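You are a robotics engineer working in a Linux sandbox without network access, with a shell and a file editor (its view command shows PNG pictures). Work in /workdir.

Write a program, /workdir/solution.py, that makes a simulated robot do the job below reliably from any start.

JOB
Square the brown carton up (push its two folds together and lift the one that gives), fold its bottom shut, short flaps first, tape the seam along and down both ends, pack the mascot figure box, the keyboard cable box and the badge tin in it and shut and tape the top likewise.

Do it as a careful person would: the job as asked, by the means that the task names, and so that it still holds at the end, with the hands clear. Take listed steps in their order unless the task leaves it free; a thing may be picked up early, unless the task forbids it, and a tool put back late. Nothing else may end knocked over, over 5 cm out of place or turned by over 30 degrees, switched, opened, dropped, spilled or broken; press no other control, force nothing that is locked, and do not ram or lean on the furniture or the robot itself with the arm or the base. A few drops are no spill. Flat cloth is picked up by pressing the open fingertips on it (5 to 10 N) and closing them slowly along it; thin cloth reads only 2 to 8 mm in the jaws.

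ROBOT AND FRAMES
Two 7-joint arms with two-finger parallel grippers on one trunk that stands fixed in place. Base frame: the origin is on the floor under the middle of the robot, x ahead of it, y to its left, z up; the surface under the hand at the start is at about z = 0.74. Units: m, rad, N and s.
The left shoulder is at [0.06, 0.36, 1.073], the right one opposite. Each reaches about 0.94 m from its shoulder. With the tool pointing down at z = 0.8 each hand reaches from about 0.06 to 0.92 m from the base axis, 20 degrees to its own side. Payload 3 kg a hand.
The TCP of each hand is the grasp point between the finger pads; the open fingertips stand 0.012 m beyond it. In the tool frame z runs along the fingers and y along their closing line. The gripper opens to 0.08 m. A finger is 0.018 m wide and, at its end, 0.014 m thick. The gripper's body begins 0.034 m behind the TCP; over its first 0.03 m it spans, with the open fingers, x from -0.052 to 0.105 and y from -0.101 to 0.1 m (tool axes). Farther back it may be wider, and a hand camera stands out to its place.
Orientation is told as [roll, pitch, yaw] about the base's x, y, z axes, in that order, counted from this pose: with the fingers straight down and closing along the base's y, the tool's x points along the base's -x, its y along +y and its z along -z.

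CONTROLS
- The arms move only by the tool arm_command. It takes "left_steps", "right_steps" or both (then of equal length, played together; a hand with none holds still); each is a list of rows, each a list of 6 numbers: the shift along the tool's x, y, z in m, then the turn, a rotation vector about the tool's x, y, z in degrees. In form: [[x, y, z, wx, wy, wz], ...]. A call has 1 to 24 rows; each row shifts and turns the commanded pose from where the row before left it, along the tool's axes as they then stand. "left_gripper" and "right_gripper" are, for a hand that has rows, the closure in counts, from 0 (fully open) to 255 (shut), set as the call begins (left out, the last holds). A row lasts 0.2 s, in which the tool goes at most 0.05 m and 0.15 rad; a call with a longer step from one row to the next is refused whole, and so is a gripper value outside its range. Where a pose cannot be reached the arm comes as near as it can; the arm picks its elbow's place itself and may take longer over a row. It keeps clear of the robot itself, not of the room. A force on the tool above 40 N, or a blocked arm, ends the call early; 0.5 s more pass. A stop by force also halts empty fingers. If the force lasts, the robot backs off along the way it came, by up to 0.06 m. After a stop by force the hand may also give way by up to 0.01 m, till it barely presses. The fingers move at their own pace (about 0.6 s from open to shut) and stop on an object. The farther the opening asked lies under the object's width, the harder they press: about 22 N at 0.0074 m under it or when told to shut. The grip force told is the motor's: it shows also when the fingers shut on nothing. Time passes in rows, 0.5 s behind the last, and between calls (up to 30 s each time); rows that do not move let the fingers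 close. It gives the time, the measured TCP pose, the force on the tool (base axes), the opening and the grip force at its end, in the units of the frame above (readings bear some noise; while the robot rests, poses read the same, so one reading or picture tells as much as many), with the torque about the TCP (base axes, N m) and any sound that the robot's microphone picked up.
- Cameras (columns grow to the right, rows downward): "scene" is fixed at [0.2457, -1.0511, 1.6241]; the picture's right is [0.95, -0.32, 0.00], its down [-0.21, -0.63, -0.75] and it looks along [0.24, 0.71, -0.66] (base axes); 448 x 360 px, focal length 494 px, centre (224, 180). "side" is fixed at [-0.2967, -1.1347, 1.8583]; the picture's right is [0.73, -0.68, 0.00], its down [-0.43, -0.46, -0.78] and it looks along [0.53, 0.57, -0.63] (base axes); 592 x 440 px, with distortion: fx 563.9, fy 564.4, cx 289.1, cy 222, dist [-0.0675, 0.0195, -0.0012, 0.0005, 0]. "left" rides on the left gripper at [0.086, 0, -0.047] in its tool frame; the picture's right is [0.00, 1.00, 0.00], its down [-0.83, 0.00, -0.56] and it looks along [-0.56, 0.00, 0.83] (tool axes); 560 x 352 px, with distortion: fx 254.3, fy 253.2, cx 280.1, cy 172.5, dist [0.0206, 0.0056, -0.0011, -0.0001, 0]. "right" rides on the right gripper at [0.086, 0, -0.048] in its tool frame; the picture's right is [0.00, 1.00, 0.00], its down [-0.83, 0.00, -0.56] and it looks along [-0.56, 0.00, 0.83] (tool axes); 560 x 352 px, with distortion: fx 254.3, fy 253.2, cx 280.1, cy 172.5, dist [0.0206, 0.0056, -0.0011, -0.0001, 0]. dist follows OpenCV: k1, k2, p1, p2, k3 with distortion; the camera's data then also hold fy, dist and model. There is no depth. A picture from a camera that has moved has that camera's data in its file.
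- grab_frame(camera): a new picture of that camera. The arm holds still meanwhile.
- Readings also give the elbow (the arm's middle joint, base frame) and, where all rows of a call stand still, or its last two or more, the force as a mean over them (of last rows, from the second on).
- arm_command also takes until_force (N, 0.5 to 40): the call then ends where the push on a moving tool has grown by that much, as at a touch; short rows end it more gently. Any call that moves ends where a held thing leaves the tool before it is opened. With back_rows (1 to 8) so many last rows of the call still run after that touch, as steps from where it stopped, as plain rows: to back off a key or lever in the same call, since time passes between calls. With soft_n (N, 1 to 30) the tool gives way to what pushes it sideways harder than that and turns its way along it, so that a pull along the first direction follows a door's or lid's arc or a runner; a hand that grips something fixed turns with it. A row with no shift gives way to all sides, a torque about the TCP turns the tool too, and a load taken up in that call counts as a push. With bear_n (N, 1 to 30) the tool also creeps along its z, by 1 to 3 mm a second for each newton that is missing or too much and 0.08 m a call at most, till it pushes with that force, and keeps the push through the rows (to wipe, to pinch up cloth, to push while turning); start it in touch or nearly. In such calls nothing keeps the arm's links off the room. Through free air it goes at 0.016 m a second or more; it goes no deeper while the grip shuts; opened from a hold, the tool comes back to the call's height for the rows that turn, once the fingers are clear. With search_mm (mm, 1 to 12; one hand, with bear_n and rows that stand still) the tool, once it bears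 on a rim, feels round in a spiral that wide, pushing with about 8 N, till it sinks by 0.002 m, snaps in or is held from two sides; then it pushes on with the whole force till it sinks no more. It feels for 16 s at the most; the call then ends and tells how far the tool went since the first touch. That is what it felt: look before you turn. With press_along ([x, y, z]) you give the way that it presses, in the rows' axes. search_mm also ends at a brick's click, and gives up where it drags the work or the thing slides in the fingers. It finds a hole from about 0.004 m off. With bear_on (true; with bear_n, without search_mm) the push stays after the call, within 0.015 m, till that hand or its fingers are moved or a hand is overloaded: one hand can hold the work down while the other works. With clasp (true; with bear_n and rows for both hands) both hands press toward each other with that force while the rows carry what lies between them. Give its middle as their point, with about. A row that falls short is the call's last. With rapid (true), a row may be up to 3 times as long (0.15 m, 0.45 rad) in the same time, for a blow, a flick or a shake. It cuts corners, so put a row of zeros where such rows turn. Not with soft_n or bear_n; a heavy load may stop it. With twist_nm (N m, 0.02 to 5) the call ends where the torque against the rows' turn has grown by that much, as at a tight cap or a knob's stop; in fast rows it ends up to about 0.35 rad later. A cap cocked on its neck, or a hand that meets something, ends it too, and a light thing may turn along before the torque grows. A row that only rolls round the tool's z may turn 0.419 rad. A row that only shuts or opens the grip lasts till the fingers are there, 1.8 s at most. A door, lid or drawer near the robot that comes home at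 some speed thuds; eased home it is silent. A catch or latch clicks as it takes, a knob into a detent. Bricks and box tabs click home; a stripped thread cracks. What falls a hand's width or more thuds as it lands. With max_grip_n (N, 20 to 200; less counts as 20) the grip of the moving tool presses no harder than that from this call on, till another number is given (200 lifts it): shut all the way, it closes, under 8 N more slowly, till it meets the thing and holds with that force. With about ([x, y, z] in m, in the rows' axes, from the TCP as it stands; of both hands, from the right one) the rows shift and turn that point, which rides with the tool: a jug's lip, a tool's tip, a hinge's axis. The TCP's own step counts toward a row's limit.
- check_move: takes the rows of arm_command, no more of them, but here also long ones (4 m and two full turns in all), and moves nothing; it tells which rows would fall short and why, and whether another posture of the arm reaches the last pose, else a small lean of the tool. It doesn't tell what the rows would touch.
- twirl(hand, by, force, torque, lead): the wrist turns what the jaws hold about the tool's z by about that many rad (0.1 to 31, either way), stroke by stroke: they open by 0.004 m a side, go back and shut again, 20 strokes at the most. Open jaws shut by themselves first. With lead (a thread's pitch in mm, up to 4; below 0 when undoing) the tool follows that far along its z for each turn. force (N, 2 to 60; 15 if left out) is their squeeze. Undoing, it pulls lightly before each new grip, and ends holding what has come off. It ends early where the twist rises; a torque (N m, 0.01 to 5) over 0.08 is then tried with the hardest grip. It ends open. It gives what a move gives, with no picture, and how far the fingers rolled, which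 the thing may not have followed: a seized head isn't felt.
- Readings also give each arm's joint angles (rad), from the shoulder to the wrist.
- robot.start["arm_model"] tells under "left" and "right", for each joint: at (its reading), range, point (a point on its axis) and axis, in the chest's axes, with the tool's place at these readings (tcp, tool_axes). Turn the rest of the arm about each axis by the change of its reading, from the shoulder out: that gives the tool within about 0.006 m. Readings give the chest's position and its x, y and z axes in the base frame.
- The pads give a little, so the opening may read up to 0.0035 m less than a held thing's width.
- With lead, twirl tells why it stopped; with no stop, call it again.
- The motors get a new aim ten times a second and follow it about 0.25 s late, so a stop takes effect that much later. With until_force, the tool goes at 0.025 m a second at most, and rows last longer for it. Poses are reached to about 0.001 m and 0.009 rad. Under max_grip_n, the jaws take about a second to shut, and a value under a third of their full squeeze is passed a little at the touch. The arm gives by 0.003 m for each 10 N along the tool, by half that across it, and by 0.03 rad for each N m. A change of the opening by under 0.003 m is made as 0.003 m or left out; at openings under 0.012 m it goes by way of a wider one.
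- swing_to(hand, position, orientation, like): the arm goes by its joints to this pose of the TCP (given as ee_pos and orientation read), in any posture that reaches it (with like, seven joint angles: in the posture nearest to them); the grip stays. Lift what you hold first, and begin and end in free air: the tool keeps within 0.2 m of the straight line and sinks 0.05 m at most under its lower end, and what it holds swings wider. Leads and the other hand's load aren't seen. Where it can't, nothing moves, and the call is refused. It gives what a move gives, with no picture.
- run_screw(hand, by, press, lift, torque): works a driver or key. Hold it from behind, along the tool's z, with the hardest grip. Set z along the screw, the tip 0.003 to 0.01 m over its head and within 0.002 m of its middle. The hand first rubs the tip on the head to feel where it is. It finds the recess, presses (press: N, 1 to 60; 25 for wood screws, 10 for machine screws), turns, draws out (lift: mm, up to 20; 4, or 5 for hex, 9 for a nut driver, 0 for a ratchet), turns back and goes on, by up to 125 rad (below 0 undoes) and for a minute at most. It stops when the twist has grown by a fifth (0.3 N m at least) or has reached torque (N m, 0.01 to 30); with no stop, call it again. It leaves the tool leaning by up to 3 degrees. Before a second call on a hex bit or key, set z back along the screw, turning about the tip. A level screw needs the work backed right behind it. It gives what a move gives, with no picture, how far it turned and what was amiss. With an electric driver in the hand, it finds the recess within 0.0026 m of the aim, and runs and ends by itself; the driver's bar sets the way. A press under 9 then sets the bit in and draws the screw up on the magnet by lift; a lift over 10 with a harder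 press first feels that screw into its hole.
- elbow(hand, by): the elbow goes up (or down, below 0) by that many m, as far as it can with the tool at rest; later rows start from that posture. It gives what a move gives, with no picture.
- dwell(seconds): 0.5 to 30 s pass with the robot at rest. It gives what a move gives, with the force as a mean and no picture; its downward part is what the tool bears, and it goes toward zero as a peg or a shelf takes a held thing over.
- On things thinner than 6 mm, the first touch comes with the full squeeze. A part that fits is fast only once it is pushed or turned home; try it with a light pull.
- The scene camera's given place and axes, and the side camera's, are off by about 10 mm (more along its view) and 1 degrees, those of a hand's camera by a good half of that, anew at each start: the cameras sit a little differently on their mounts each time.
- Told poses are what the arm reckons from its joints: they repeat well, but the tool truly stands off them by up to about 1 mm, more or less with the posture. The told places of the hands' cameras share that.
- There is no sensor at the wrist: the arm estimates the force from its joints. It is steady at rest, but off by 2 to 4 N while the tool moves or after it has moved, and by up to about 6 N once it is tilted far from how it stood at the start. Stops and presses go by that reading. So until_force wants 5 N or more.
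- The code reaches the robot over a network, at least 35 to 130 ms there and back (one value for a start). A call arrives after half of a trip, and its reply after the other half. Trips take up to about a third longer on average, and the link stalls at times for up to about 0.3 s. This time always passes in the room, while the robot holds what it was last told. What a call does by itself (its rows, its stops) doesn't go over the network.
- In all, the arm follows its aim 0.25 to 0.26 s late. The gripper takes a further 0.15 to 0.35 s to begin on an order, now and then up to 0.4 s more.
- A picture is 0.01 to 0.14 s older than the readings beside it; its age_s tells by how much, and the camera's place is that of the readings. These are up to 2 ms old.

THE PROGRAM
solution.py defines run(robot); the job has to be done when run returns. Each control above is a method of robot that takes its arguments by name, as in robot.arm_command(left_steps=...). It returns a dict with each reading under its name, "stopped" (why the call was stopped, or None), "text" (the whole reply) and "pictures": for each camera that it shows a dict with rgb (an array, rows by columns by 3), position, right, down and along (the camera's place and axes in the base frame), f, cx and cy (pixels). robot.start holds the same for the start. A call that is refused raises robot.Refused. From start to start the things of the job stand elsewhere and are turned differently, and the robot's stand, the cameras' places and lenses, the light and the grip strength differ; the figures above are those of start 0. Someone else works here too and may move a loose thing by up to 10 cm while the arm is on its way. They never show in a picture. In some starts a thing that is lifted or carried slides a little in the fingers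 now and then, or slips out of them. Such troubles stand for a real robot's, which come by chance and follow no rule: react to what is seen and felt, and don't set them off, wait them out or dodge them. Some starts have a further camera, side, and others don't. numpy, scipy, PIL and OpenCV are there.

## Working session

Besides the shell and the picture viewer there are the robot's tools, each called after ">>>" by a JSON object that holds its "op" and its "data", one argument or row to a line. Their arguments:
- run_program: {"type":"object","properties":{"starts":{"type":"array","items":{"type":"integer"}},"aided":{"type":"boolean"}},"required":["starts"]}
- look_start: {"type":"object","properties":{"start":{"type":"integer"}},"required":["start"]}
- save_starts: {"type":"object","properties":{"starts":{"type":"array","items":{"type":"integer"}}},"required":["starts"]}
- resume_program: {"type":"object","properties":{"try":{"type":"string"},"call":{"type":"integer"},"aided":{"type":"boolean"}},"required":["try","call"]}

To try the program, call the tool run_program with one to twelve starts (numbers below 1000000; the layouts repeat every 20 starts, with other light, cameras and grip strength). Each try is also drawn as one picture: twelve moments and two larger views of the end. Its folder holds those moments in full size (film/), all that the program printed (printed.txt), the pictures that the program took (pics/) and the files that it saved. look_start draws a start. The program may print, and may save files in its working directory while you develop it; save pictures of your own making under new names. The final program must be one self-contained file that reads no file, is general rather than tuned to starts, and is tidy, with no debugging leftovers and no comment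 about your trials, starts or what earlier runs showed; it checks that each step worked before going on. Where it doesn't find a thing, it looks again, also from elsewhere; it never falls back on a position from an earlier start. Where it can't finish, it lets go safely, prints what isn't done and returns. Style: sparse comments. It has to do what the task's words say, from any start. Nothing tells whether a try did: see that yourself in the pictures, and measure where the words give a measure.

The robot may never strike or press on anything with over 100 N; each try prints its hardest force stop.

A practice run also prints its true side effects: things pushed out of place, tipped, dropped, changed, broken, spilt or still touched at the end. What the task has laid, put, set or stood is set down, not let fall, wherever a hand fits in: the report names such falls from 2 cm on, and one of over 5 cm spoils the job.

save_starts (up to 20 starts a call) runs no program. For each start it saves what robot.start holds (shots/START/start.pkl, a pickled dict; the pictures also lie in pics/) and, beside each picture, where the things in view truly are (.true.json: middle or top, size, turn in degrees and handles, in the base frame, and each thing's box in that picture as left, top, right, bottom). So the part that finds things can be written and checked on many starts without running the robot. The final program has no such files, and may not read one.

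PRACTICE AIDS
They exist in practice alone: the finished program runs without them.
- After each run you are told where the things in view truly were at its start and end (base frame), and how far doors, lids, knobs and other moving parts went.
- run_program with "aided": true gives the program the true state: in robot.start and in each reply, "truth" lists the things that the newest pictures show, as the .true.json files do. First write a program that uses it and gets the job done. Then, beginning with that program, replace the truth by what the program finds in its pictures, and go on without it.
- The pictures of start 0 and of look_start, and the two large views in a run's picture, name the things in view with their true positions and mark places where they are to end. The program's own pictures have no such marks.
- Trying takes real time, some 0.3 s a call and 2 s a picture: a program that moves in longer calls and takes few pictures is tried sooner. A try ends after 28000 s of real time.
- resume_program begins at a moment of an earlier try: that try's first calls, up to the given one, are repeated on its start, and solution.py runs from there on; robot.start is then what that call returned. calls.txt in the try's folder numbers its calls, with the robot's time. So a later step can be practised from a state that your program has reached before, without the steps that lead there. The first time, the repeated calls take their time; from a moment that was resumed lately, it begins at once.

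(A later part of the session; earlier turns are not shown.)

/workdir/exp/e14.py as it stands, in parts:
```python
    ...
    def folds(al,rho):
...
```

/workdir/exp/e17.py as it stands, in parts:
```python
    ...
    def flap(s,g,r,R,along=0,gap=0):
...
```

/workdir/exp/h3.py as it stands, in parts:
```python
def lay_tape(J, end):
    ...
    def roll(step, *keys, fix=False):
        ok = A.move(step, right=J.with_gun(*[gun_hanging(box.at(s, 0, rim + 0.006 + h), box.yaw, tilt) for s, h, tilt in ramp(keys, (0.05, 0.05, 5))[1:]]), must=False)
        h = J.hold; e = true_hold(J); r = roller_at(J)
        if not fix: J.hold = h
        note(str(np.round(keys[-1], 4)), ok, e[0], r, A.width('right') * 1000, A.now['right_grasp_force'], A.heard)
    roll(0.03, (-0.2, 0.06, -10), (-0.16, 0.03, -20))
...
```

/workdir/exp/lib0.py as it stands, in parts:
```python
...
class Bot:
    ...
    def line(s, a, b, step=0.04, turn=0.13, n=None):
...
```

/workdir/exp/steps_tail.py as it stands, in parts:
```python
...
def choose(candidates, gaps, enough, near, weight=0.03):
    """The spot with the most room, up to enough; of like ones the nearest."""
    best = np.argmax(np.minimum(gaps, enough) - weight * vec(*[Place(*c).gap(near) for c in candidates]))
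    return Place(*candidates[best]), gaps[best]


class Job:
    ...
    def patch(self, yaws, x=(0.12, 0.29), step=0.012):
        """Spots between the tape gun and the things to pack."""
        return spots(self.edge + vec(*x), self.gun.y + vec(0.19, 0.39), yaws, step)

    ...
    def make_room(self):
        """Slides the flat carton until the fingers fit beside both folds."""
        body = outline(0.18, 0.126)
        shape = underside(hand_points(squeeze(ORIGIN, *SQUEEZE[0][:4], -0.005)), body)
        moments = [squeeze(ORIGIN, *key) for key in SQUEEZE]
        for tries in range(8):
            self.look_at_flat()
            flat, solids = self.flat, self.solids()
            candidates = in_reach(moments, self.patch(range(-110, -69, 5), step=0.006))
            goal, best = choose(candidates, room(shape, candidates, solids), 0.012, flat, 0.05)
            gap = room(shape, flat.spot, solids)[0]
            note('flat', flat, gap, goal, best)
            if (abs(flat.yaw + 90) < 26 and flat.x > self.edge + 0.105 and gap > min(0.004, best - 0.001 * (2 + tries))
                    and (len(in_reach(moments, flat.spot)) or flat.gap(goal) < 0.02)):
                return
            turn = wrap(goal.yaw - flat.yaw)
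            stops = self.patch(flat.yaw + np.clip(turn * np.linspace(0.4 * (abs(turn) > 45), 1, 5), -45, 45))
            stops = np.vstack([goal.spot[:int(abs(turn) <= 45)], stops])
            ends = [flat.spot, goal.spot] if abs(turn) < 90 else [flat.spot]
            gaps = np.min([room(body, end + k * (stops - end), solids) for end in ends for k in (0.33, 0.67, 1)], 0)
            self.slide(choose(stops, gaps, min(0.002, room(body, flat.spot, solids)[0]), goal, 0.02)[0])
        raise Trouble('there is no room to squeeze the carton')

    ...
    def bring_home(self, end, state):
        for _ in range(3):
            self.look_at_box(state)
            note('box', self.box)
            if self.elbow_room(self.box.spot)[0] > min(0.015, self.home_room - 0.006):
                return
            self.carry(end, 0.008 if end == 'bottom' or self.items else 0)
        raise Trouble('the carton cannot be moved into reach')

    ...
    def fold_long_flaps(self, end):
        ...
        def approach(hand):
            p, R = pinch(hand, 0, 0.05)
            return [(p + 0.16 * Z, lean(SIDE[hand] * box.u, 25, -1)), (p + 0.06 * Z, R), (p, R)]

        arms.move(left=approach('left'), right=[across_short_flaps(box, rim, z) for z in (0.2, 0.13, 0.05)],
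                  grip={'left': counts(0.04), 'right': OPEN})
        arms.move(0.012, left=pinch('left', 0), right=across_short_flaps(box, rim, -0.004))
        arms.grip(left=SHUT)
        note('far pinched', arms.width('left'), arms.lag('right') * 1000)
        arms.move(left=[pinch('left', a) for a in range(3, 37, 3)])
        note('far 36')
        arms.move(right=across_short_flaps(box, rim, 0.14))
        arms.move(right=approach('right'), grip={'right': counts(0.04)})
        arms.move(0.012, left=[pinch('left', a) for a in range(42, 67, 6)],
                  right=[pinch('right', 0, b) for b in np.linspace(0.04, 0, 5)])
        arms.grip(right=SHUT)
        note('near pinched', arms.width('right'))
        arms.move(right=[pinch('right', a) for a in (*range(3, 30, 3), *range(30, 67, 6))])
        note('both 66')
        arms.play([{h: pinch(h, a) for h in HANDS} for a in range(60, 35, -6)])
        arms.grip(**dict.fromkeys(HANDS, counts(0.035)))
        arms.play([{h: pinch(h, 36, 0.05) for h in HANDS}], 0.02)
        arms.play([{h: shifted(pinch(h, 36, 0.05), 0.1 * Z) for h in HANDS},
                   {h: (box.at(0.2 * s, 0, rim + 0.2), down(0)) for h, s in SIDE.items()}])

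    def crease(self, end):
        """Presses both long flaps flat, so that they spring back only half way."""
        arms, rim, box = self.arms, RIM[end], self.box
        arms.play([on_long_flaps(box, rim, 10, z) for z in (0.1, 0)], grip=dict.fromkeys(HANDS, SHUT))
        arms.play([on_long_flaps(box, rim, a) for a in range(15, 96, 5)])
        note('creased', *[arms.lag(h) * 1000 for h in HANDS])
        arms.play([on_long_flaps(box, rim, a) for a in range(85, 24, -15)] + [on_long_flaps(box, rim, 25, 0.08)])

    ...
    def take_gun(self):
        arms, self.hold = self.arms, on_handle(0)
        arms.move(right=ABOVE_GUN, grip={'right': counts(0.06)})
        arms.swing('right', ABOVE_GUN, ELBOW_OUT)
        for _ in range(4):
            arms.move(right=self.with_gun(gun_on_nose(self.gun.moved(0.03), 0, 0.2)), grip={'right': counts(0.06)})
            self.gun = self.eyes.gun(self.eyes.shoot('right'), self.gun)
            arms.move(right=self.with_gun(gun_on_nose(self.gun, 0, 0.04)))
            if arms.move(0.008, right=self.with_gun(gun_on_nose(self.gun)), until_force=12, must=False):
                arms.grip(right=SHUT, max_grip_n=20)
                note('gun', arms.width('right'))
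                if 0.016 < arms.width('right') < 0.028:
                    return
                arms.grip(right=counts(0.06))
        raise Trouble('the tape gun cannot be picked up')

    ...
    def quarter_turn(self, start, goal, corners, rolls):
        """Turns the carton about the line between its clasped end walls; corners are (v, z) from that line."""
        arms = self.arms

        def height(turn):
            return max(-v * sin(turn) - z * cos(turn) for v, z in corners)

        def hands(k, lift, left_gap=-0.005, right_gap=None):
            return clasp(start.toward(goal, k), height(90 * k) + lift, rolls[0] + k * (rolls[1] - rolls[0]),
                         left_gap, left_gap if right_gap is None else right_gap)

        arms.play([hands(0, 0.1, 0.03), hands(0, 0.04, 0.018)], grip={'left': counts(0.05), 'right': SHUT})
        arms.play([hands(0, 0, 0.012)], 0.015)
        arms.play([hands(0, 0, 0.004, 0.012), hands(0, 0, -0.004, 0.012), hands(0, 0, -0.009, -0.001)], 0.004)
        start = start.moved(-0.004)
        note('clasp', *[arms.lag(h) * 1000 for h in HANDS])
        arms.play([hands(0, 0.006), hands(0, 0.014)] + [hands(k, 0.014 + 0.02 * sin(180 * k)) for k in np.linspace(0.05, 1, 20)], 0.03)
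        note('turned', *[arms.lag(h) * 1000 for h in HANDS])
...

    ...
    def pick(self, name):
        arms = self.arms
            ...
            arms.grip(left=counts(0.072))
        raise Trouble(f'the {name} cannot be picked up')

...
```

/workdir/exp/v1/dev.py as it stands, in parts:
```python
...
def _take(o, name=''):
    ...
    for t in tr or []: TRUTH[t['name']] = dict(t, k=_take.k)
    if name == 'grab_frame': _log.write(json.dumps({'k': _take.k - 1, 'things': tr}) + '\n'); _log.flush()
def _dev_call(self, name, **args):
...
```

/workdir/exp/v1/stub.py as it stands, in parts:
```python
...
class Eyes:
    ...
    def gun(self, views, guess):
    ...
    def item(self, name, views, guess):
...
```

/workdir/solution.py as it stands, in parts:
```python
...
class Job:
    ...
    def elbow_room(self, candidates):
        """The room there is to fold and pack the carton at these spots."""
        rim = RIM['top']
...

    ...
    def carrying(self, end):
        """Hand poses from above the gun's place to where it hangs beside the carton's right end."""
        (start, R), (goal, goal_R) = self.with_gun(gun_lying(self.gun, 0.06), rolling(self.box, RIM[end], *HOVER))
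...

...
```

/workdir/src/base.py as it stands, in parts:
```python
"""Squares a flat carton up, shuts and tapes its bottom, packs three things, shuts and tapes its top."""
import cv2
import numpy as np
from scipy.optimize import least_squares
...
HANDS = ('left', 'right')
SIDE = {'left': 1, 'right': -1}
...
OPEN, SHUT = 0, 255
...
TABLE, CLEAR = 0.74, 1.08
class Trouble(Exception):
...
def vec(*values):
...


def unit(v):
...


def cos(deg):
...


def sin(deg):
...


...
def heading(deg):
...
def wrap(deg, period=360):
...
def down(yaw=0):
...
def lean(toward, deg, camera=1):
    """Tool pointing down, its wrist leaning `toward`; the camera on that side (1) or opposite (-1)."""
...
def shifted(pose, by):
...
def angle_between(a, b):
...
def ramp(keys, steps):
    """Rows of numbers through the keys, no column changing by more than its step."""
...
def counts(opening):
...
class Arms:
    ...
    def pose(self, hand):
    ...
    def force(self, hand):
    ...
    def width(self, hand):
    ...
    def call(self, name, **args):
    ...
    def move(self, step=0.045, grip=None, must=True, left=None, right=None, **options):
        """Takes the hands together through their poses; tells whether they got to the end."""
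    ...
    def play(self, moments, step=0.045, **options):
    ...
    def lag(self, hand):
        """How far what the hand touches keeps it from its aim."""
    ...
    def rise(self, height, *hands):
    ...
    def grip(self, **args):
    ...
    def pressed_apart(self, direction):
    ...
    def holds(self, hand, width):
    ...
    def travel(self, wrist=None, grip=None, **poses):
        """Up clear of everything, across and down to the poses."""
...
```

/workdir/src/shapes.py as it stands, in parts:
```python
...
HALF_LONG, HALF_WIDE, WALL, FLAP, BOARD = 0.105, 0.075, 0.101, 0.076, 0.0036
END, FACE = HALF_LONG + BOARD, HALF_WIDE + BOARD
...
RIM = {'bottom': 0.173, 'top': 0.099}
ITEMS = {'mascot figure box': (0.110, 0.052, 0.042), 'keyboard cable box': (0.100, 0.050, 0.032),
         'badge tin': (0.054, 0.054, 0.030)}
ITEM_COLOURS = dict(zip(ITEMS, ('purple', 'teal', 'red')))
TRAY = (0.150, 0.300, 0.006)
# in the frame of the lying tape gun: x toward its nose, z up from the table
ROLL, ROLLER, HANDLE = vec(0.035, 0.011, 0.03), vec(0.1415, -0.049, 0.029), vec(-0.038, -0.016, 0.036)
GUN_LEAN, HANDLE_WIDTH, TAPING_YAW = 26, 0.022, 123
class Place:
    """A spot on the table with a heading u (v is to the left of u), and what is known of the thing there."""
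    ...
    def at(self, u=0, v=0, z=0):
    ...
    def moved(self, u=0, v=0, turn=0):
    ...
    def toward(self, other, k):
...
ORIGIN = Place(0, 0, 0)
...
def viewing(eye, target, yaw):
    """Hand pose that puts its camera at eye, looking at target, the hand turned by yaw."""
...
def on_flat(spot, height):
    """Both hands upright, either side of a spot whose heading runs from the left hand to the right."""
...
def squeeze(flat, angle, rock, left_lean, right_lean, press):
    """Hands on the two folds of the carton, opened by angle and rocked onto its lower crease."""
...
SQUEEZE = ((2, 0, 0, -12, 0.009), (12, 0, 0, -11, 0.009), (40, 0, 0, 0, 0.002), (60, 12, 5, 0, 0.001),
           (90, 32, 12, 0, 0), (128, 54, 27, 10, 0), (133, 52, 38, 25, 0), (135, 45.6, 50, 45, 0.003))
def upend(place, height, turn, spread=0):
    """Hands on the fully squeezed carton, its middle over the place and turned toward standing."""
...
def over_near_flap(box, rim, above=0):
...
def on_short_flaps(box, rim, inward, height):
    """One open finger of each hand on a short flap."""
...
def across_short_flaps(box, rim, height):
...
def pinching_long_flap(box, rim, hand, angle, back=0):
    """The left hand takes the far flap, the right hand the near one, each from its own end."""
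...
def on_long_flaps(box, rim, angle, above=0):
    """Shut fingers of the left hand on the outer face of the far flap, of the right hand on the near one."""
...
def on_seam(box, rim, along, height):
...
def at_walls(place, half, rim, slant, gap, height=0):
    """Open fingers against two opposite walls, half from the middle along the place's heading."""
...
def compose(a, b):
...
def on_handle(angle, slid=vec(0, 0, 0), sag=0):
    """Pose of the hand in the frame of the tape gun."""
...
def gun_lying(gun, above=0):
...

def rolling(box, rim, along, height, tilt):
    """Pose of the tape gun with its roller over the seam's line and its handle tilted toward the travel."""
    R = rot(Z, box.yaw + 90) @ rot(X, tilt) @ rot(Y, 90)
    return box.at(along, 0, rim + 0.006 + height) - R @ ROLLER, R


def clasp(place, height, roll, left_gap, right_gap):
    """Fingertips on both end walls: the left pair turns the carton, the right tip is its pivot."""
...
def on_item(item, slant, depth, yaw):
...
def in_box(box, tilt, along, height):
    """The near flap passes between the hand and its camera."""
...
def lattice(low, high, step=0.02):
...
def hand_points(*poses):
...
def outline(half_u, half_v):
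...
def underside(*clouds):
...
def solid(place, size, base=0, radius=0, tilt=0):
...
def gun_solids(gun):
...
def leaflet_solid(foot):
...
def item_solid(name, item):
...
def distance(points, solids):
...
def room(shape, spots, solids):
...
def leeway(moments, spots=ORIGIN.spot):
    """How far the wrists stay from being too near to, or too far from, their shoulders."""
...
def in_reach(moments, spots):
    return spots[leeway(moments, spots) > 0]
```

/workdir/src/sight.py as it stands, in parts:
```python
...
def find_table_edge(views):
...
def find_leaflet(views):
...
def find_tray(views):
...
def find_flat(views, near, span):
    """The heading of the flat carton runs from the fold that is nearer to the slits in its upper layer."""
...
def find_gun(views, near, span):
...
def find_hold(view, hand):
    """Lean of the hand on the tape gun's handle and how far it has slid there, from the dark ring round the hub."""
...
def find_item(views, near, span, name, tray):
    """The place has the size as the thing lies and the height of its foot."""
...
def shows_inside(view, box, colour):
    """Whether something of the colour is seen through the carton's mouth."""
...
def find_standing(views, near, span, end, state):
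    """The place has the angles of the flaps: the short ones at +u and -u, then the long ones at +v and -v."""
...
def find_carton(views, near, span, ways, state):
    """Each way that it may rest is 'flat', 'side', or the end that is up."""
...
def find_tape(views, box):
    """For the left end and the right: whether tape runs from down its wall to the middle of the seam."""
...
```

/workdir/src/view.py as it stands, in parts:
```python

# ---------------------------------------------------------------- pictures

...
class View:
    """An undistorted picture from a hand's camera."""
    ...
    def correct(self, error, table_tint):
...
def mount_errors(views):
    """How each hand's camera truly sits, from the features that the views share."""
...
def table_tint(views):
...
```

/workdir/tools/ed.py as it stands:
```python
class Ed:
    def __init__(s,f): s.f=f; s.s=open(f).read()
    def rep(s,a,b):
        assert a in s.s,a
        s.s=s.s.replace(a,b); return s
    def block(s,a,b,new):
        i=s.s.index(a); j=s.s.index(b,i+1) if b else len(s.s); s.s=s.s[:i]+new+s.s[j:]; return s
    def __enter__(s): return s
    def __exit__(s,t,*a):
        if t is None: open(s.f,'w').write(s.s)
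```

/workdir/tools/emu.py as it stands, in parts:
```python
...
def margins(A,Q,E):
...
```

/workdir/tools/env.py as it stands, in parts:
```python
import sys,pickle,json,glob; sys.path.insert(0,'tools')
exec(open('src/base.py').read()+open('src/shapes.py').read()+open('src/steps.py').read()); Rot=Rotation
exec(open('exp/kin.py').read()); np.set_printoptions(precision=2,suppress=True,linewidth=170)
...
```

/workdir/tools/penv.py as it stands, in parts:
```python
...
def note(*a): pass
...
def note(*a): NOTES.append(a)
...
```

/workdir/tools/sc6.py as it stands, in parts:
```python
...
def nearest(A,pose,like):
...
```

View /workdir/v/a.png

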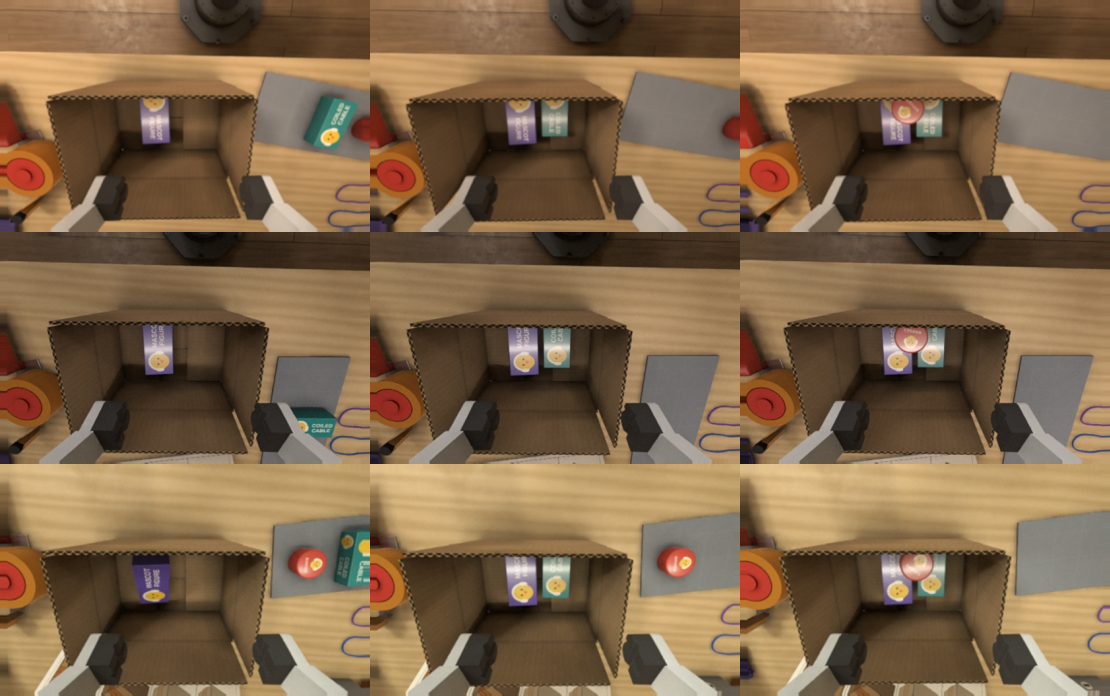

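```bash
cd /workdir && cat > src/steps.py <<'E'


# ---------------------------------------------------------------- the job

SURVEY = (((0.36, 0.22, 1.20), (0.60, 0.20), 0), ((0.45, 0.12, 1.16), (0.52, 0.30), 50),
          ((0.50, 0.24, 1.20), (0.50, 0.20), 0), ((0.48, 0.40, 1.16), (0.56, 0.20), -50),
          ((0.60, 0.42, 1.18), (0.52, 0.16), -100))
PARKED = {'left': (vec(0.42, 0.25, CLEAR), down(-20)), 'right': (vec(0.46, -0.52, CLEAR), down(20))}
GUN_WRIST, PINCH_WRIST, CLASP_WRIST, RIGHT_WRIST = (1.8, 0.2, 1.1), (1.7, 0.8, 0.3), (1.5, 0.8, 1.2), (0.3, 0.6, 0.3)
# the roller's place along the seam, its height and the gun's tilt before and after a strip
HOVER = (-0.19, 0.05, -20)
# where the end walls are clasped: distance from the taped face, offset from the middle
TIPPING, RISING = (0.034, 0.042), (0.088, 0.033)
# lean when picking up, depth of the grip, sideways tilt and offset when setting down
PACKING = {'mascot figure box': (24, 0.011, -14, -0.012), 'keyboard cable box': (30, 0.008, 20, 0.017),
           'badge tin': (-18, 0.002, -4, -0.002)}


def spots(x, y, yaws, step=0.012):
    return np.array([(*p, yaw) for p in lattice(*zip(x, y), step) for yaw in yaws])


def choose(candidates, gaps, enough, near, weight=0.03):
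    """The spot with the most room, up to enough; of like ones the nearest."""
    best = np.argmax(np.minimum(gaps, enough) - weight * vec(*[Place(*c).gap(near) for c in candidates]))
    return Place(*candidates[best], room=gaps[best])


def check(condition, otherwise):
    if not condition:
        raise Trouble(otherwise)


class Job:
    def __init__(self, robot):
        self.arms = Arms(robot)
        self.mounts, self.views, self.items = {}, [], {}
        self.box = self.gun = self.gun_home = self.hold = self.tray = self.leaflet = self.edge = self.lane = None
        self.state = 'open'

    # ------------------------------------------------------------ looking

    def shoot(self, *hands):
        views = [View(h, self.arms.call('grab_frame', camera=h)['pictures'][h], self.arms.width(h)) for h in hands]
        return [view.correct(*self.mounts[view.hand]) for view in views] if self.mounts else views

    def scan(self, shift=0):
        """Pictures of the whole table from several places."""
        views = []
        for (x, y, z), (tx, ty), yaw in SURVEY:
            poses = {h: viewing(vec(x + shift, s * (y + 0.08) - 0.12, z + shift), vec(tx, s * (ty - 0.04) - 0.12, TABLE), s * yaw)
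                     for h, s in SIDE.items()}
            if views:
                self.arms.move(**poses)
            else:
                self.arms.travel(grip=dict.fromkeys(HANDS, OPEN), **poses)
            views += self.shoot(*HANDS)
        return views

    def survey(self):
        views, self.mounts = [], {}
        for shift in (0, 0.04, -0.03):
            views += self.scan(shift)
            if not self.mounts:
                errors = mount_errors(views)
                self.mounts = {h: (errors[h], table_tint([v for v in views if v.hand == h])) for h in HANDS}
                views = [view.correct(*self.mounts[view.hand]) for view in views]
            self.tray, self.leaflet = self.tray or find_tray(views), self.leaflet or find_leaflet(views)
            self.box = self.box or find_flat(views, MIDDLE, WHOLE_TABLE)
            self.gun = self.gun or find_gun(views, MIDDLE, WHOLE_TABLE)
            self.items = {n: self.items.get(n) or find_item(views, MIDDLE, WHOLE_TABLE, n, self.tray) for n in ITEMS}
            missing = [n for n, found in {'carton': self.box, 'tape gun': self.gun, **self.items}.items() if not found]
            if not missing and self.tray and self.leaflet:
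                break
            views = views[-10:]
        check(not missing, f'not seen: {", ".join(missing)}')
        self.edge, self.lane = find_table_edge(views), self.gun.y + 0.29
        note('survey', self.box, self.gun, *self.items.values(), self.tray, self.leaflet, self.edge)

    def spot(self, what, near, look, find):
        """Finds a thing from close by; where it is not, looks all over the table and then closely again."""
        for tries in range(4):
            self.views = look(near, 0.02 * tries)
            found = find(self.views, near, NEARBY)
            note('SPOT', what, found)
            if found and np.linalg.norm(found.at() - near.at()) < 0.05:
                return found
            near = found or tries and find(self.scan(0.02 * (tries - 1)), MIDDLE, WHOLE_TABLE) or near
        raise Trouble(f'the {what} is not seen')

    def has_moved(self, place, find, *hands):
        found = find(self.shoot(*hands), place, NEARBY)
        note('LATE', found, found and found.gap(place, 180))
        return found and found.gap(place, 180) > 0.016

    def carton_finder(self, *ways):
        return lambda *where: find_carton(*where, ways, self.state)

    def look_at_flat(self):
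        def look(flat, higher):
            spot = Place(flat.x, flat.y, np.clip(flat.yaw, -115, -65))
            self.arms.rise(TABLE + 0.16)
            self.arms.move(**{h: viewing(spot.at(-0.24 * s, 0, 0.27 + 2 * higher), spot.at(-0.07 * s), spot.yaw + 90 - 90 * s)
                              for h, s in SIDE.items()})
            return self.shoot(*HANDS)

        self.box = self.spot('flat carton', self.box, look, find_flat)

    def look_at_box(self, *ways, aside=0):
        def look(box, back):
            spot = Place(box.x, box.y, np.interp(box.yaw, (90, TAPING_YAW), (90, 113)))
            self.arms.travel(grip=dict.fromkeys(HANDS, OPEN), **{
                h: viewing(spot.at(0.23 * s, 0.1 - back - aside, 0.42 + back), spot.at(0.04 * s, 0, 0.1), spot.yaw - 90 - 58 * s)
                for h, s in SIDE.items()})
            return self.shoot(*HANDS)

        self.box = self.spot('carton', self.box, look, self.carton_finder(*ways))

    def expect(self, place):
        """Notes where the carton should have come to stand."""
        self.box = Place(place.x, place.y, place.yaw % 180, up=self.box.up, flaps=None)

    # ------------------------------------------------------------ finding room

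    def fixed(self):
        return (gun_solids(self.gun) + ([solid(self.tray, TRAY)] if self.tray else [])
                + ([leaflet_solid(self.leaflet)] if self.leaflet else []))

    def solids(self):
        return self.fixed() + [item_solid(*item) for item in self.items.items()]

    def patch(self, yaws, x=(0.12, 0.29), step=0.012):
        """Spots between the tape gun and the things to pack."""
        return spots(self.edge + vec(*x), self.lane + vec(-0.1, 0.1), yaws, step)

    def folding_room(self, candidates):
        """The room there is to fold and pack the carton at these spots."""
        rim = RIM['top']
        shape = underside(outline(END, FACE), hand_points(
            at_walls(ORIGIN, END, rim, 25, 0.01), on_short_flaps(ORIGIN, rim, -0.03, 0.045), on_short_flaps(ORIGIN, rim, 0.022, -0.018),
            *[pinching_long_flap(ORIGIN, rim, h, a, b) for h in HANDS for a, b in ((0, 0), (0, 0.05), (35, 0), (66, 0))]))
        reaching = hand_points(*map(self.best_grasp, self.items)) * vec(1, 1, 0) + TABLE * Z if self.items else ORIGIN.at()[None]
        x, yaw = candidates[:, 0], candidates[:, 2]
        return np.min([room(shape, candidates, self.fixed()),
                       [distance(reaching, [solid(Place(*c), (2 * END, 2 * FACE, 0.3), -0.1)]).min() for c in candidates],
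                       0.02 + leeway([{'left': in_box(ORIGIN, 20, 0.017, 0.25)}, on_long_flaps(ORIGIN, RIM['bottom'], 10, 0.08)], candidates),
                       x - 0.44, x - self.edge - 0.1, 0.045 - 0.005 * np.abs(yaw - 91)], 0)

    def taping_room(self, candidates):
        """The room there is to tape the carton at these spots and to turn it right round."""
        rim = RIM[self.box.up]
        moments = [at_walls(Place(0, 0, -turn), half, rim, 0, 0.015) for turn in range(0, 91, 15) for half in (END, FACE)]
        shape = underside([ORIGIN.at() + np.hypot(END, FACE) * heading(a) for a in range(0, 360, 8)],
                          hand_points(at_walls(ORIGIN, END, rim, 25, 0.015), *moments))
        return np.min([room(shape, candidates, self.solids()), candidates[:, 0] - self.edge - 0.1, candidates[:, 0] - 0.42,
                       0.015 + leeway(moments + [{'left': on_seam(ORIGIN, rim, 0.05, 0.08)}], candidates)], 0)

    def free_spot(self, body, moments, x, near):
        candidates = in_reach(moments, self.patch(range(77, 98, 5), x))
        spot = choose(candidates, room(underside(body, hand_points(*moments)), candidates, self.solids()), 0.018, near, 0.06)
        note('flip', spot, spot.room)
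        return spot

    # ------------------------------------------------------------ squaring up

    def make_room(self):
        """Slides the flat carton until the fingers fit beside both folds."""
        body = outline(0.18, 0.126)
        shape = underside(hand_points(squeeze(ORIGIN, *SQUEEZE[0][:4], -0.005)), body)
        moments = [squeeze(ORIGIN, *key) for key in SQUEEZE]
        for tries in range(10):
            self.look_at_flat()
            flat, solids = self.box, self.solids()
            candidates = in_reach(moments, self.patch(range(-110, -69, 5), step=0.006))
            goal = choose(candidates, room(shape, candidates, solids), 0.012, flat, 0.05)
            gap = room(shape, flat.spot, solids)[0]
            note('flat', flat, gap, goal, goal.room)
            if (abs(flat.yaw + 90) < 26 and flat.x > self.edge + 0.105 and gap > min(0.004, goal.room - 0.001 * (2 + tries))
                    and (leeway(moments, flat.spot)[0] > 0 or flat.gap(goal) < 0.02)):
                return
            turn = wrap(goal.yaw - flat.yaw)
            stops = self.patch(flat.yaw + np.clip(turn * np.linspace(0.4 * (abs(turn) > 45), 1, 5), -45, 45))
            stops = np.vstack([goal.spot[:int(abs(turn) <= 45)], stops])
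            ends = [flat.spot, goal.spot] if abs(turn) < 90 else [flat.spot]
            gaps = np.min([room(body, end + k * (stops - end), solids) for end in ends for k in (0.33, 0.67, 1)], 0)
            self.slide(choose(stops, gaps, min(0.002, room(body, flat.spot, solids)[0]), goal, 0.02))
        raise Trouble('there is no room to squeeze the carton')

    def slide(self, goal):
        arms, flat = self.arms, self.box
        turn = wrap(goal.yaw - flat.yaw)
        start = Place(flat.x, flat.y, -90 - min(turn, 0))
        end = Place(goal.x, goal.y, start.yaw + turn)
        note('slide', goal)
        arms.play([on_flat(start, 0.1)], grip=dict.fromkeys(HANDS, counts(0.04)))
        if not self.has_moved(flat, find_flat, *HANDS):
            arms.play([on_flat(start, 0.012)])
            arms.play([on_flat(start, -0.003)], 0.005)
            arms.play([on_flat(start.toward(end, k), -0.003) for k in np.linspace(0, 1, 3 + int(abs(turn) / 4))], 0.012)
            arms.play([on_flat(end, 0.008)], 0.006)
            self.box = Place(goal.x, goal.y, goal.yaw, up='flat')

    def raise_carton(self):
        """Pushes the folds together, lifts the one that gives until the walls have passed square, and stands it up."""
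        arms, flat = self.arms, self.box
        moments = [upend(ORIGIN, 0.126, 90, s) for s in (0, 0.027, 0.054)]
        candidates = in_reach(moments, self.patch(range(-105, -69, 5), (0.11, 0.29)))
        stand = choose(candidates, room(underside(outline(0.1, 0.14), hand_points(*moments)), candidates, self.solids()), 0.02, flat)
        note('stand', stand, stand.room)
        keys = np.array(SQUEEZE, float)
        beside = squeeze(flat, *keys[0, :4], -0.005)
        arms.play([{h: shifted(p, 0.08 * Z) for h, p in beside.items()}], grip=dict.fromkeys(HANDS, counts(0.049)))
        if self.has_moved(flat, find_flat, *HANDS):
            return
        arms.play([{h: shifted(p, 0.025 * Z) for h, p in beside.items()}])
        arms.play([beside], 0.008)
        note('beside', *[arms.lag(h) * 1000 for h in HANDS])
        check(max(arms.lag(h)[2] for h in HANDS) < 0.003, 'a finger came down on the carton')
        arms.play([squeeze(flat, *keys[0])], 0.004)
        keys[:2, 4] += np.clip(0.0005 * (26 - (arms.force('right') - arms.force('left')) @ flat.u / 2), 0, 0.008)
        arms.play([squeeze(flat, *keys[0])], 0.002)
        note('pressed', *[arms.lag(h) * 1000 for h in HANDS])
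        check(arms.pressed_apart(flat.u) > 0.008, 'the fingers miss the folds')
        arms.play([squeeze(flat, *key) for key in ramp(keys[:2], (2, 9, 9, 9, 1)) + ramp(keys[1:3], (3.5, 4, 4, 4, 1))[1:]])
        note('lifted', *[arms.lag(h) * 1000 for h in HANDS])
        turned = flat.moved(0.03, 0, min(-92 - flat.yaw, 0)).moved(-0.03)
        arms.play([squeeze(flat.toward(turned, np.clip((key[1] - 25) / 25 + (key[0] > 128), 0, 1)), *key)
                   for key in ramp(keys[2:], (4.5, 4, 4, 4, 1))[1:]])
        note('diamond', *[arms.lag(h) * 1000 for h in HANDS])
        check(arms.pressed_apart(turned.u) > 0.0015, 'the carton has not opened')
        start = turned.moved(*(sum(p for p, _ in squeeze(ORIGIN, *SQUEEZE[-1]).values())[:2] / 2))
        arms.play([upend(start, z, 0) for z in (0.16, 0.175, 0.195)]
                  + [upend(start.toward(stand, k), 0.21, 90 * k) for k in np.linspace(0, 1, 16)]
                  + [upend(stand, z, 90) for z in (0.18, 0.15, 0.135, 0.13, 0.126)])
        note('stood', *[arms.lag(h) * 1000 for h in HANDS])
        arms.play([upend(stand, 0.126, 90, s) for s in (0.002, 0.005, 0.012, 0.02, 0.03, 0.04, 0.048, 0.056)])
        arms.play([upend(stand, z, 90, s) for z, s in ((0.14, 0.064), (0.18, 0.08), (0.34, 0.09))])
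        self.box.up = 'bottom'
        self.expect(stand.moved(turn=141))

    def square_up(self):
        for _ in range(4):
            if self.box.up == 'flat':
                self.make_room()
                self.raise_carton()
            if self.box.up != 'flat':
                self.look_at_box('bottom', 'flat')
            if self.box.up == 'bottom':
                return
        raise Trouble('the carton stays flat')

    # ------------------------------------------------------------ moving the standing carton

    def carry(self, goal):
        """Takes the open carton by its near flap."""
        arms, box, rim = self.arms, self.box, RIM[self.box.up]
        lift = 0.008 if box.up == 'bottom' or len(self.items) == len(ITEMS) else 0
        arms.travel(right=PARKED['right'], left=over_near_flap(box, rim, 0.06), grip={'left': counts(0.05)})
        arms.move(0.02, left=over_near_flap(box, rim))
        arms.grip(left=SHUT)
        note('pinch', arms.width('left'))
        if arms.holds('left', BOARD):
            arms.move(0.02, left=[over_near_flap(box.toward(goal, k), rim, lift) for k in np.linspace(0, 1, 6)])
            arms.move(0.004, left=over_near_flap(goal, rim))
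            self.expect(goal)
        arms.grip(left=counts(0.04))
        arms.move(left=shifted(arms.aim['left'], 0.06 * Z))

    def bring_home(self, slack=0):
        """Carries the open carton to where there is room to work on it, unless it has that."""
        candidates = spots((0.45, 0.58), self.lane + vec(-0.1, 0.1), (88, 91, 94))
        home = choose(candidates, self.folding_room(candidates), 0.035, Place(0.51, -0.16, 91))
        for tries in range(5):
            note('home', home, home.room, self.folding_room(self.box.spot)[0])
            if self.folding_room(self.box.spot)[0] > min(0.015, home.room - 0.006) - slack - 0.003 * tries:
                return
            self.carry(home)
            self.look_at_box(self.box.up)
        raise Trouble('the carton cannot be moved into reach')

    def shove(self, goal, turn):
        """Slides the carton between the open fingers of both hands, turning it by about a right angle at most."""
        arms, box = self.arms, self.box
        quarters = round((80 - box.yaw - turn / 2) / 90)
        start, half = box.moved(turn=90 * quarters), FACE if quarters % 2 else END
        stop = Place(goal.x, goal.y, start.yaw + turn)

        def hands(place, *offsets):
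            return at_walls(place, half, RIM[box.up], max(25 * (self.state == 'ajar'), (place.yaw - 55) / 6), *offsets)

        arms.travel(**hands(start, END - half + 0.04, 0.1), grip=dict.fromkeys(HANDS, counts(0.06)))
        arms.play([hands(start, 0.02, 0.05), hands(start, 0.015)], 0.02)
        arms.play([hands(start, -0.004)], 0.005)
        arms.play([hands(start.toward(stop, k), -0.004) for k in np.linspace(0, 1, 3 + int(abs(turn) / 4))[1:]], 0.014)
        note('turned', *[arms.lag(h) * 1000 for h in HANDS])
        self.expect(Place(goal.x, goal.y, box.yaw + turn))
        arms.play([hands(stop, 0.008)], 0.005)
        arms.play([hands(stop, 0.012, 0.05)])

    def turn(self, angle, goal, fits):
        """Shoves the carton until it has turned by the angle and stands at the goal, or where it fits as well."""
        for tries in range(7):
            if abs(angle) < 4 + tries and fits(0.002 * tries):
                return
            before, step = self.box, angle if abs(angle) < 98 else 90 * np.sign(angle)
            self.shove(goal, step)
            self.look_at_box(before.up)
            angle -= step + wrap(self.box.yaw - before.yaw - step, 180)
        raise Trouble('the carton does not turn')

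    def turn_for_taping(self, more=0):
        candidates = spots((0.44, 0.58), self.lane + vec(-0.06, 0.14), (TAPING_YAW,))
        goal = choose(candidates, self.taping_room(candidates), 0.03, self.box)
        note('taping', goal, goal.room, self.taping_room(self.box.spot)[0])
        self.turn(wrap(TAPING_YAW - self.box.yaw, 180) + more, goal,
                  lambda slack: self.taping_room(self.box.spot)[0] > min(0.015, goal.room - 0.008) - slack)

    # ------------------------------------------------------------ folding

    def fold_short_flaps(self):
        arms, box, rim = self.arms, self.box, RIM[self.box.up]
        arms.travel(**on_short_flaps(box, rim, -0.035, 0.13), grip=dict.fromkeys(HANDS, OPEN))
        arms.play([on_short_flaps(box, rim, -0.03, 0.045)])
        arms.play([on_short_flaps(box, rim, 0.022, 0.045), on_short_flaps(box, rim, 0.022, 0.002)], 0.008)
        arms.play([on_short_flaps(box, rim, 0.022, -0.016)], 0.005)
        note('shorts', *[arms.lag(h) * 1000 for h in HANDS])
        arms.play([on_short_flaps(box, rim, 0.022, 0.06)], 0.015)
        arms.play([on_short_flaps(box, rim, 0, 0.12)])
        self.state = 'shorts'

    def fold_long_flaps(self):
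        """Bends the far flap over the short ones while they are held down, then the near one."""
        arms, box, rim = self.arms, self.box, RIM[self.box.up]
        near, far = (angle * (angle > 12) for angle in box.flaps[2:])

        def pinch(hand, angle, back=0):
            return pinching_long_flap(box, rim, hand, angle, back)

        arms.travel(PINCH_WRIST, {'left': counts(0.04)}, left=pinch('left', far, 0.05))
        arms.travel(grip={'right': OPEN}, right=across_short_flaps(box, rim, 0.05))
        arms.move(0.012, left=pinch('left', far), right=across_short_flaps(box, rim, -0.004))
        arms.grip(left=SHUT)
        note('far pinched', arms.width('left'), arms.lag('right') * 1000)
        check(arms.holds('left', BOARD), 'the far flap is not in the fingers')
        arms.move(left=[pinch('left', a) for a in np.linspace(far, 36, 13)[1:]])
        arms.move(right=[across_short_flaps(box, rim, 0.12), shifted(across_short_flaps(box, rim, 0.18), -0.1 * box.u)])
        arms.travel(RIGHT_WRIST, {'right': counts(0.04)}, right=pinch('right', near, 0.05))
        arms.move(0.012, left=[pinch('left', a) for a in range(42, 67, 6)],
                  right=[pinch('right', near, b) for b in np.linspace(0.04, 0, 5)])
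        arms.grip(right=SHUT)
        note('near pinched', arms.width('right'))
        check(arms.holds('right', BOARD), 'the near flap is not in the fingers')
        arms.move(right=[pinch('right', a) for a in (*range(3, 30, 3), *range(30, 67, 6)) if a > min(near, 60)])
        arms.play([{h: pinch(h, a) for h in HANDS} for a in range(60, 35, -6)])
        arms.grip(**dict.fromkeys(HANDS, counts(0.035)))
        arms.play([{h: pinch(h, 36, 0.05) for h in HANDS}], 0.02)

    def crease(self):
        """Presses both long flaps flat, so that they spring back only half way."""
        arms, box, rim = self.arms, self.box, RIM[self.box.up]
        arms.travel(**on_long_flaps(box, rim, 10), grip=dict.fromkeys(HANDS, SHUT))
        arms.play([on_long_flaps(box, rim, a) for a in range(15, 96, 5)])
        note('creased', *[arms.lag(h) * 1000 for h in HANDS])
        arms.play([on_long_flaps(box, rim, a) for a in range(85, 24, -15)] + [on_long_flaps(box, rim, 25, 0.08)])
        self.state = 'ajar'

    def fold(self, end):
        for _ in range(7):
            self.look_at_box(end)
            if max(self.box.flaps[2:]) < 12:
                self.bring_home(0.012 * (self.state == 'shorts'))
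            shorts, longs = self.box.flaps[:2], self.box.flaps[2:]
            if min(longs) > 34:
                return
            if max(longs) < 12 and min(shorts) < 40:
                self.fold_short_flaps()
                continue
            if min(longs) < 12:
                self.fold_long_flaps()
            self.crease()
        raise Trouble('the flaps do not stay folded')

    # ------------------------------------------------------------ taping

    def with_gun(self, *poses):
        return [compose(pose, self.hold) for pose in poses]

    def look_at_gun(self):
        def look(gun, higher):
            self.arms.travel(GUN_WRIST, {'right': counts(0.042)}, right=compose(gun_lying(gun, 0.3 + higher), on_handle(GUN_LEAN)))
            self.arms.move(right=compose(gun_lying(gun, 0.15 + 2 * higher), on_handle(GUN_LEAN)))
            return self.shoot('right')

        self.gun = self.spot('tape gun', self.gun, look, find_gun)

    def measure_hold(self, sag=0):
        """Tells whether the tape gun is still in the fingers much as it was taken."""
        found = self.arms.holds('right', HANDLE_WIDTH) and find_hold(self.shoot('right')[0], self.arms.pose('right'))
        if found:
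            self.hold = on_handle(*found, sag)
        note('HOLD', sag, found)
        return found and abs(found[0] - GUN_LEAN) < 14 and np.linalg.norm(found[1]) < 0.009

    def take_gun(self):
        arms = self.arms
        for _ in range(4):
            self.look_at_gun()
            self.hold = on_handle(GUN_LEAN)
            arms.move(right=self.with_gun(gun_lying(self.gun, 0.04)))
            if arms.move(0.008, right=self.with_gun(gun_lying(self.gun)), until_force=12, must=False):
                arms.grip(right=SHUT)
                if self.measure_hold():
                    self.gun_home = self.gun_home or self.gun
                    arms.move(0.02, right=self.with_gun(gun_lying(self.gun, 0.06)))
                    return
                arms.grip(right=counts(0.042))
            arms.move(right=shifted(arms.aim['right'], 0.1 * Z))
        raise Trouble('the tape gun cannot be picked up')

    def gun_path(self):
        """Hand poses from above the gun's place to where it hangs beside the carton's right end."""
        (start, R), (goal, goal_R) = self.with_gun(gun_lying(self.gun_home, 0.06), rolling(self.box, *HOVER))
        turn = Rotation.from_matrix(goal_R @ R.T).as_rotvec()
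        turn -= 2 * np.pi * unit(turn) * (turn @ R[:, 2] > 0)
        return [(start + k * (goal - start) + 4 * k * (1 - k) * vec(0, -0.06, 0.04), Rotation.from_rotvec(k * turn).as_matrix() @ R)
                for k in np.linspace(0, 1, 25)]

    def return_gun(self):
        arms, home = self.arms, self.gun_home
        for _ in range(3):
            path = self.gun_path()
            arms.move(0.03, right=path[np.argmin([angle_between(pose, arms.aim['right']) for pose in path])::-1])
            if arms.holds('right', HANDLE_WIDTH):
                self.measure_hold()
                arms.move(0.02, right=self.with_gun(gun_lying(home, 0.06), gun_lying(home, 0.018)), until_force=12, must=False)
                arms.move(0.004, right=self.with_gun(gun_lying(home, -0.008)), until_force=8, must=False)
                note('laid', (arms.pose('right')[0] - home.at()) * 1000)
            arms.grip(right=counts(0.042))
            arms.move(right=shifted(arms.aim['right'], 0.1 * Z))
            self.gun = home
            self.look_at_gun()
            if self.gun.gap(home) < 0.03:
                return
            self.take_gun()
        raise Trouble('the tape gun is not back in its place')

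    def hold_seam(self):
        arms, box, rim = self.arms, self.box, RIM[self.box.up]
        arms.travel(left=on_seam(box, rim, 0.05, 0.065), grip={'left': OPEN})
        for height, opening in ((0.028, 0.08), (0.014, 0.06), (-0.008, 0.045)):
            arms.move(0.006, left=on_seam(box, rim, 0.05, height), grip={'left': counts(opening)})
        note('held', arms.lag('left') * 1000)
        check(0.004 < arms.lag('left')[2] < 0.012, 'the long flaps do not lie flat')

    def lay_strip(self, deeper):
        """Tapes from half way down the right end wall to beyond the middle of the seam."""
        arms, box, rim = self.arms, self.box, RIM[self.box.up]
        keys = [HOVER]

        def roll(step, *more):
            path = ramp([keys[-1], *more], (0.05, 0.05, 5))[1:]
            arms.move(step, right=self.with_gun(*[rolling(box, along, height - deeper, tilt) for along, height, tilt in path]))
            keys.extend(more)
            note('roll', vec(*more[-1]) * (1000, 1000, 1), arms.heard, arms.lag('right') * 1000)
            check(arms.holds('right', HANDLE_WIDTH), 'the tape gun has slipped out')

        try:
            for wall in (-0.114, -0.1115, -0.109):
                roll(0.03, (-0.137, -0.048, -48))
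                arms.heard = ''
                roll(0.005, (wall, -0.048, -48), (wall, -0.03, -48))
                if 'rip' in arms.heard:
                    break
                roll(0.01, (-0.137, -0.03, -48))
            else:
                raise Trouble('the tape does not take')
            roll(0.008, (wall, -0.006, -48))
            roll(0.004, (wall, 0.001, -42), (-0.111, 0.0045, -30), (-0.106, 0.0045, -22))
            roll(0.006, (-0.09, 0.0035, -18), (-0.05, 0.0035, -18))
            arms.move(0.012, left=[on_seam(box, rim, s, h) for s, h in ((0.05, 0.008), (0.092, 0.008), (0.092, -0.005))])
            roll(0.01, (0.03, 0.0035, -18))
        finally:
            arms.heard = ''
            arms.move(0.02, right=shifted(arms.aim['right'], 0.03 * Z - 0.02 * box.u))
            arms.move(0.03, right=self.with_gun(rolling(box, keys[-1][0] - 0.02, 0.06, -20), rolling(box, *HOVER)))
        note('parted', arms.heard)

    def tape_right_end(self, deeper):
        arms = self.arms
        self.take_gun()
        try:
            arms.move(0.03, right=self.gun_path())
            if self.measure_hold(2) and not self.has_moved(self.box, self.carton_finder(self.box.up), 'left'):
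                self.hold_seam()
                if self.measure_hold(2):
                    self.lay_strip(deeper)
                    self.state = 'shut'
        finally:
            if arms.aim['left'][0][2] < CLEAR:
                arms.move(left=[shifted(arms.aim['left'], 0.035 * Z), shifted(arms.aim['left'], 0.13 * Z + 0.05 * self.box.u)])
            self.return_gun()

    def tape(self, end):
        """Lays a strip from each end, turning the carton round in between; the two overlap in the middle."""
        self.look_at_box(end)
        self.turn_for_taping()
        misses = 0
        while misses < 4:
            views = self.views
            if misses and not find_tape(views, self.box)[1]:
                self.look_at_box(end, aside=0.07)
                views = views + self.views
            left, right = find_tape(views, self.box)
            if left and right and min(self.box.flaps[2:]) > 80:
                return
            self.turn_for_taping(-180 * (right and not left))
            misses = 0 if right and not left else misses
            self.tape_right_end(0.001 * misses)
            self.look_at_box(end)
            misses += 1
        raise Trouble('the tape does not cover the seam')

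    # ------------------------------------------------------------ turning over

    def quarter_turn(self, start, goal, corners, rolls):
        """Turns the carton about the line between its clasped end walls; corners are (v, z) from that line."""
        arms = self.arms

        def height(turn):
            return max(-v * sin(turn) - z * cos(turn) for v, z in corners)

        def hands(k, lift, left_gap=-0.005, right_gap=None):
            return clasp(start.toward(goal, k), height(90 * k) + lift, rolls[0] + k * (rolls[1] - rolls[0]),
                         left_gap, left_gap if right_gap is None else right_gap)

        if arms.aim['left'][0][2] > CLEAR - 0.05:
            arms.travel(CLASP_WRIST, left=hands(0, 0.12, 0.03)['left'])
            arms.travel(RIGHT_WRIST, right=hands(0, 0.12, 0.03)['right'])
        arms.play([hands(0, 0.1, 0.03), hands(0, 0.04, 0.018)], grip={'left': counts(0.05), 'right': SHUT})
        arms.play([hands(0, 0, 0.012)], 0.015)
        arms.play([hands(0, 0, 0.004, 0.012), hands(0, 0, -0.004, 0.012), hands(0, 0, -0.009, -0.001)], 0.004)
        start = start.moved(-0.004)
        note('clasp', *[arms.lag(h) * 1000 for h in HANDS])
        check(arms.pressed_apart(start.u) > 0.004, 'the carton is not between the hands')
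        arms.play([hands(0, 0.006), hands(0, 0.014)] + [hands(k, 0.014 + 0.02 * sin(180 * k)) for k in np.linspace(0.05, 1, 20)], 0.03)
        note('turned', *[arms.lag(h) * 1000 for h in HANDS])
        arms.play([hands(1, 0), hands(1, 0, 0.004)], 0.004)
        arms.play([hands(1, 0.003, 0.012), hands(1, 0.05, 0.018), hands(1, 0.12, 0.03)])

    def turn_over(self):
        """Tips the carton onto its near wall, then onto its taped bottom."""
        tall = RIM['bottom'] + 0.007
        for _ in range(4):
            self.look_at_box(*sorted(('bottom', 'side', 'top'), key=lambda up: up != self.box.up))
            if self.box.up == 'top':
                return
            upright = self.free_spot(outline(END, FACE), [clasp(ORIGIN.moved(0, -RISING[1]), RISING[0], 0, 0.012, 0.012)],
                                     (0.11, 0.33), Place(0.48, self.box.y, 91))
            side = self.box
            if self.box.up == 'bottom':
                self.turn(90 - self.box.yaw, self.box, lambda slack: True)
                side = self.free_spot(outline(END, tall / 2) + tall / 2 * Y,
                                      [clasp(ORIGIN.moved(0, TIPPING[0]), FACE + TIPPING[1], 45, 0.012, 0.012),
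                                       clasp(ORIGIN.moved(0, RISING[0]), FACE + RISING[1], -90, 0.012, 0.012)],
                                      (0.17, 0.38), upright.moved(0, -0.06))
                self.quarter_turn(self.box.moved(0, TIPPING[1]), side.moved(0, TIPPING[0]),
                                  [(v - TIPPING[1], TIPPING[0] - z) for v in (-FACE, FACE) for z in (0, tall)], (-45, 45))
                self.box = Place(side.x, side.y, side.yaw, up='side')
            self.quarter_turn(side.moved(0, RISING[0]), upright.moved(0, -RISING[1]),
                              [(v - RISING[0], z - RISING[1]) for v in (0, tall) for z in (-FACE, FACE)], (-90, 0))
            self.box, self.state = Place(upright.x, upright.y, upright.yaw, up='top'), 'open'
        raise Trouble('the carton does not stand on its bottom')

    # ------------------------------------------------------------ packing

    def grasp_heading(self, name, item):
        return np.interp(item.x, (0.55, 0.7), (130, 10)) if 'tin' in name else 55 + wrap(item.yaw - 55, 180)

    def best_grasp(self, name):
        return on_item(self.items[name], *PACKING[name][:2], self.grasp_heading(name, self.items[name]))

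    def above_grasp(self, name):
        p, R = self.best_grasp(name)
        return vec(np.clip(p[0], 0.42, 0.72), p[1], TABLE + 0.27), R

    def pick(self, name):
        arms = self.arms

        def look(item, higher):
            self.arms.travel(grip={'left': counts(0.072)}, left=(
                vec(np.clip(item.x, 0.42, 0.72), item.y, TABLE + 0.27 + 2 * higher), lean(heading(self.grasp_heading(name, item)), -15)))
            return self.shoot('left')

        def find(*where):
            return find_item(*where, name, self.tray)

        for _ in range(5):
            self.items[name] = item = self.spot(name, self.items[name], look, find)
            p, R = self.best_grasp(name)
            arms.move(left=[self.above_grasp(name), (p + 0.09 * Z, R)])
            if self.has_moved(item, find, 'left'):
                continue
            arms.move(left=(p + 0.035 * Z, R))
            if arms.move(0.008, left=(p, R), until_force=12, must=False):
                arms.grip(left=SHUT)
                if abs(arms.width('left') - item.size[1]) < 0.005:
                    arms.move(0.03, left=[(p + 0.06 * Z, R), self.above_grasp(name)])
                    note('picked', name, arms.width('left'))
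                    if arms.holds('left', item.size[1]):
                        return
                arms.grip(left=counts(0.072))
        raise Trouble(f'the {name} cannot be picked up')

    def put_in(self, name):
        """Lowers what the left hand holds into the carton until it touches; puts it back if it does not go in."""
        arms, key = self.arms, PACKING[name][2:]
        for _ in range(3):
            if self.has_moved(self.box, self.carton_finder('top'), 'right'):
                self.box = find_standing(self.shoot('right'), self.box, NEARBY, 'top', 'open') or self.box
            if arms.aim['left'][0][1] > self.box.y + 0.1:
                arms.move(left=(arms.aim['left'][0], down(-60)))
            arms.move(left=[in_box(self.box, *key, 0.27), in_box(self.box, *key, 0.23)])
            if not arms.holds('left', self.items[name].size[1]):
                return
            arms.move(0.005, left=in_box(self.box, *key, 0.07), until_force=7, must=False)
            note('placed', name, (arms.pose('left')[0] - self.box.at()) * 1000)
            if arms.pose('left')[0][2] < TABLE + 0.115:
                arms.grip(left=counts(0.068))
                arms.move(0.025, left=in_box(self.box, *key, 0.25))
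                return
            arms.move(0.025, left=in_box(self.box, *key, 0.27))
        p, R = self.best_grasp(name)
        arms.move(left=[(self.above_grasp(name)[0], down(-60)), self.above_grasp(name), (p + 0.06 * Z, R), (p + 0.03 * Z, R)])
        arms.move(0.005, left=(p - 0.01 * Z, R), until_force=7, must=False)
        arms.grip(left=counts(0.072))

    def lies_inside(self, name):
        for u, v in ((0.05, -0.05), (-0.01, -0.07), (0.03, 0.04)):
            self.arms.move(grip={'left': OPEN}, left=[(self.arms.aim['left'][0] * (1, 1, 0) + (TABLE + 0.27) * Z, self.arms.aim['left'][1]),
                                                      (self.box.at(u, v, 0.27), in_box(self.box, 0, 0, 0)[1])])
            if shows_inside(self.shoot('left')[0], self.box, ITEM_COLOURS[name]):
                return True
        return False

    def pack(self, name):
        for _ in range(4):
            self.look_at_box('top')
            self.bring_home(0.012 * (len(self.items) < len(ITEMS)))
            self.arms.travel(right=viewing(self.box.at(-0.24, 0.17, 0.43), self.box.at(-0.05, 0, 0.12), 15))
            self.pick(name)
            self.put_in(name)
            if self.lies_inside(name):
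                del self.items[name]
                return
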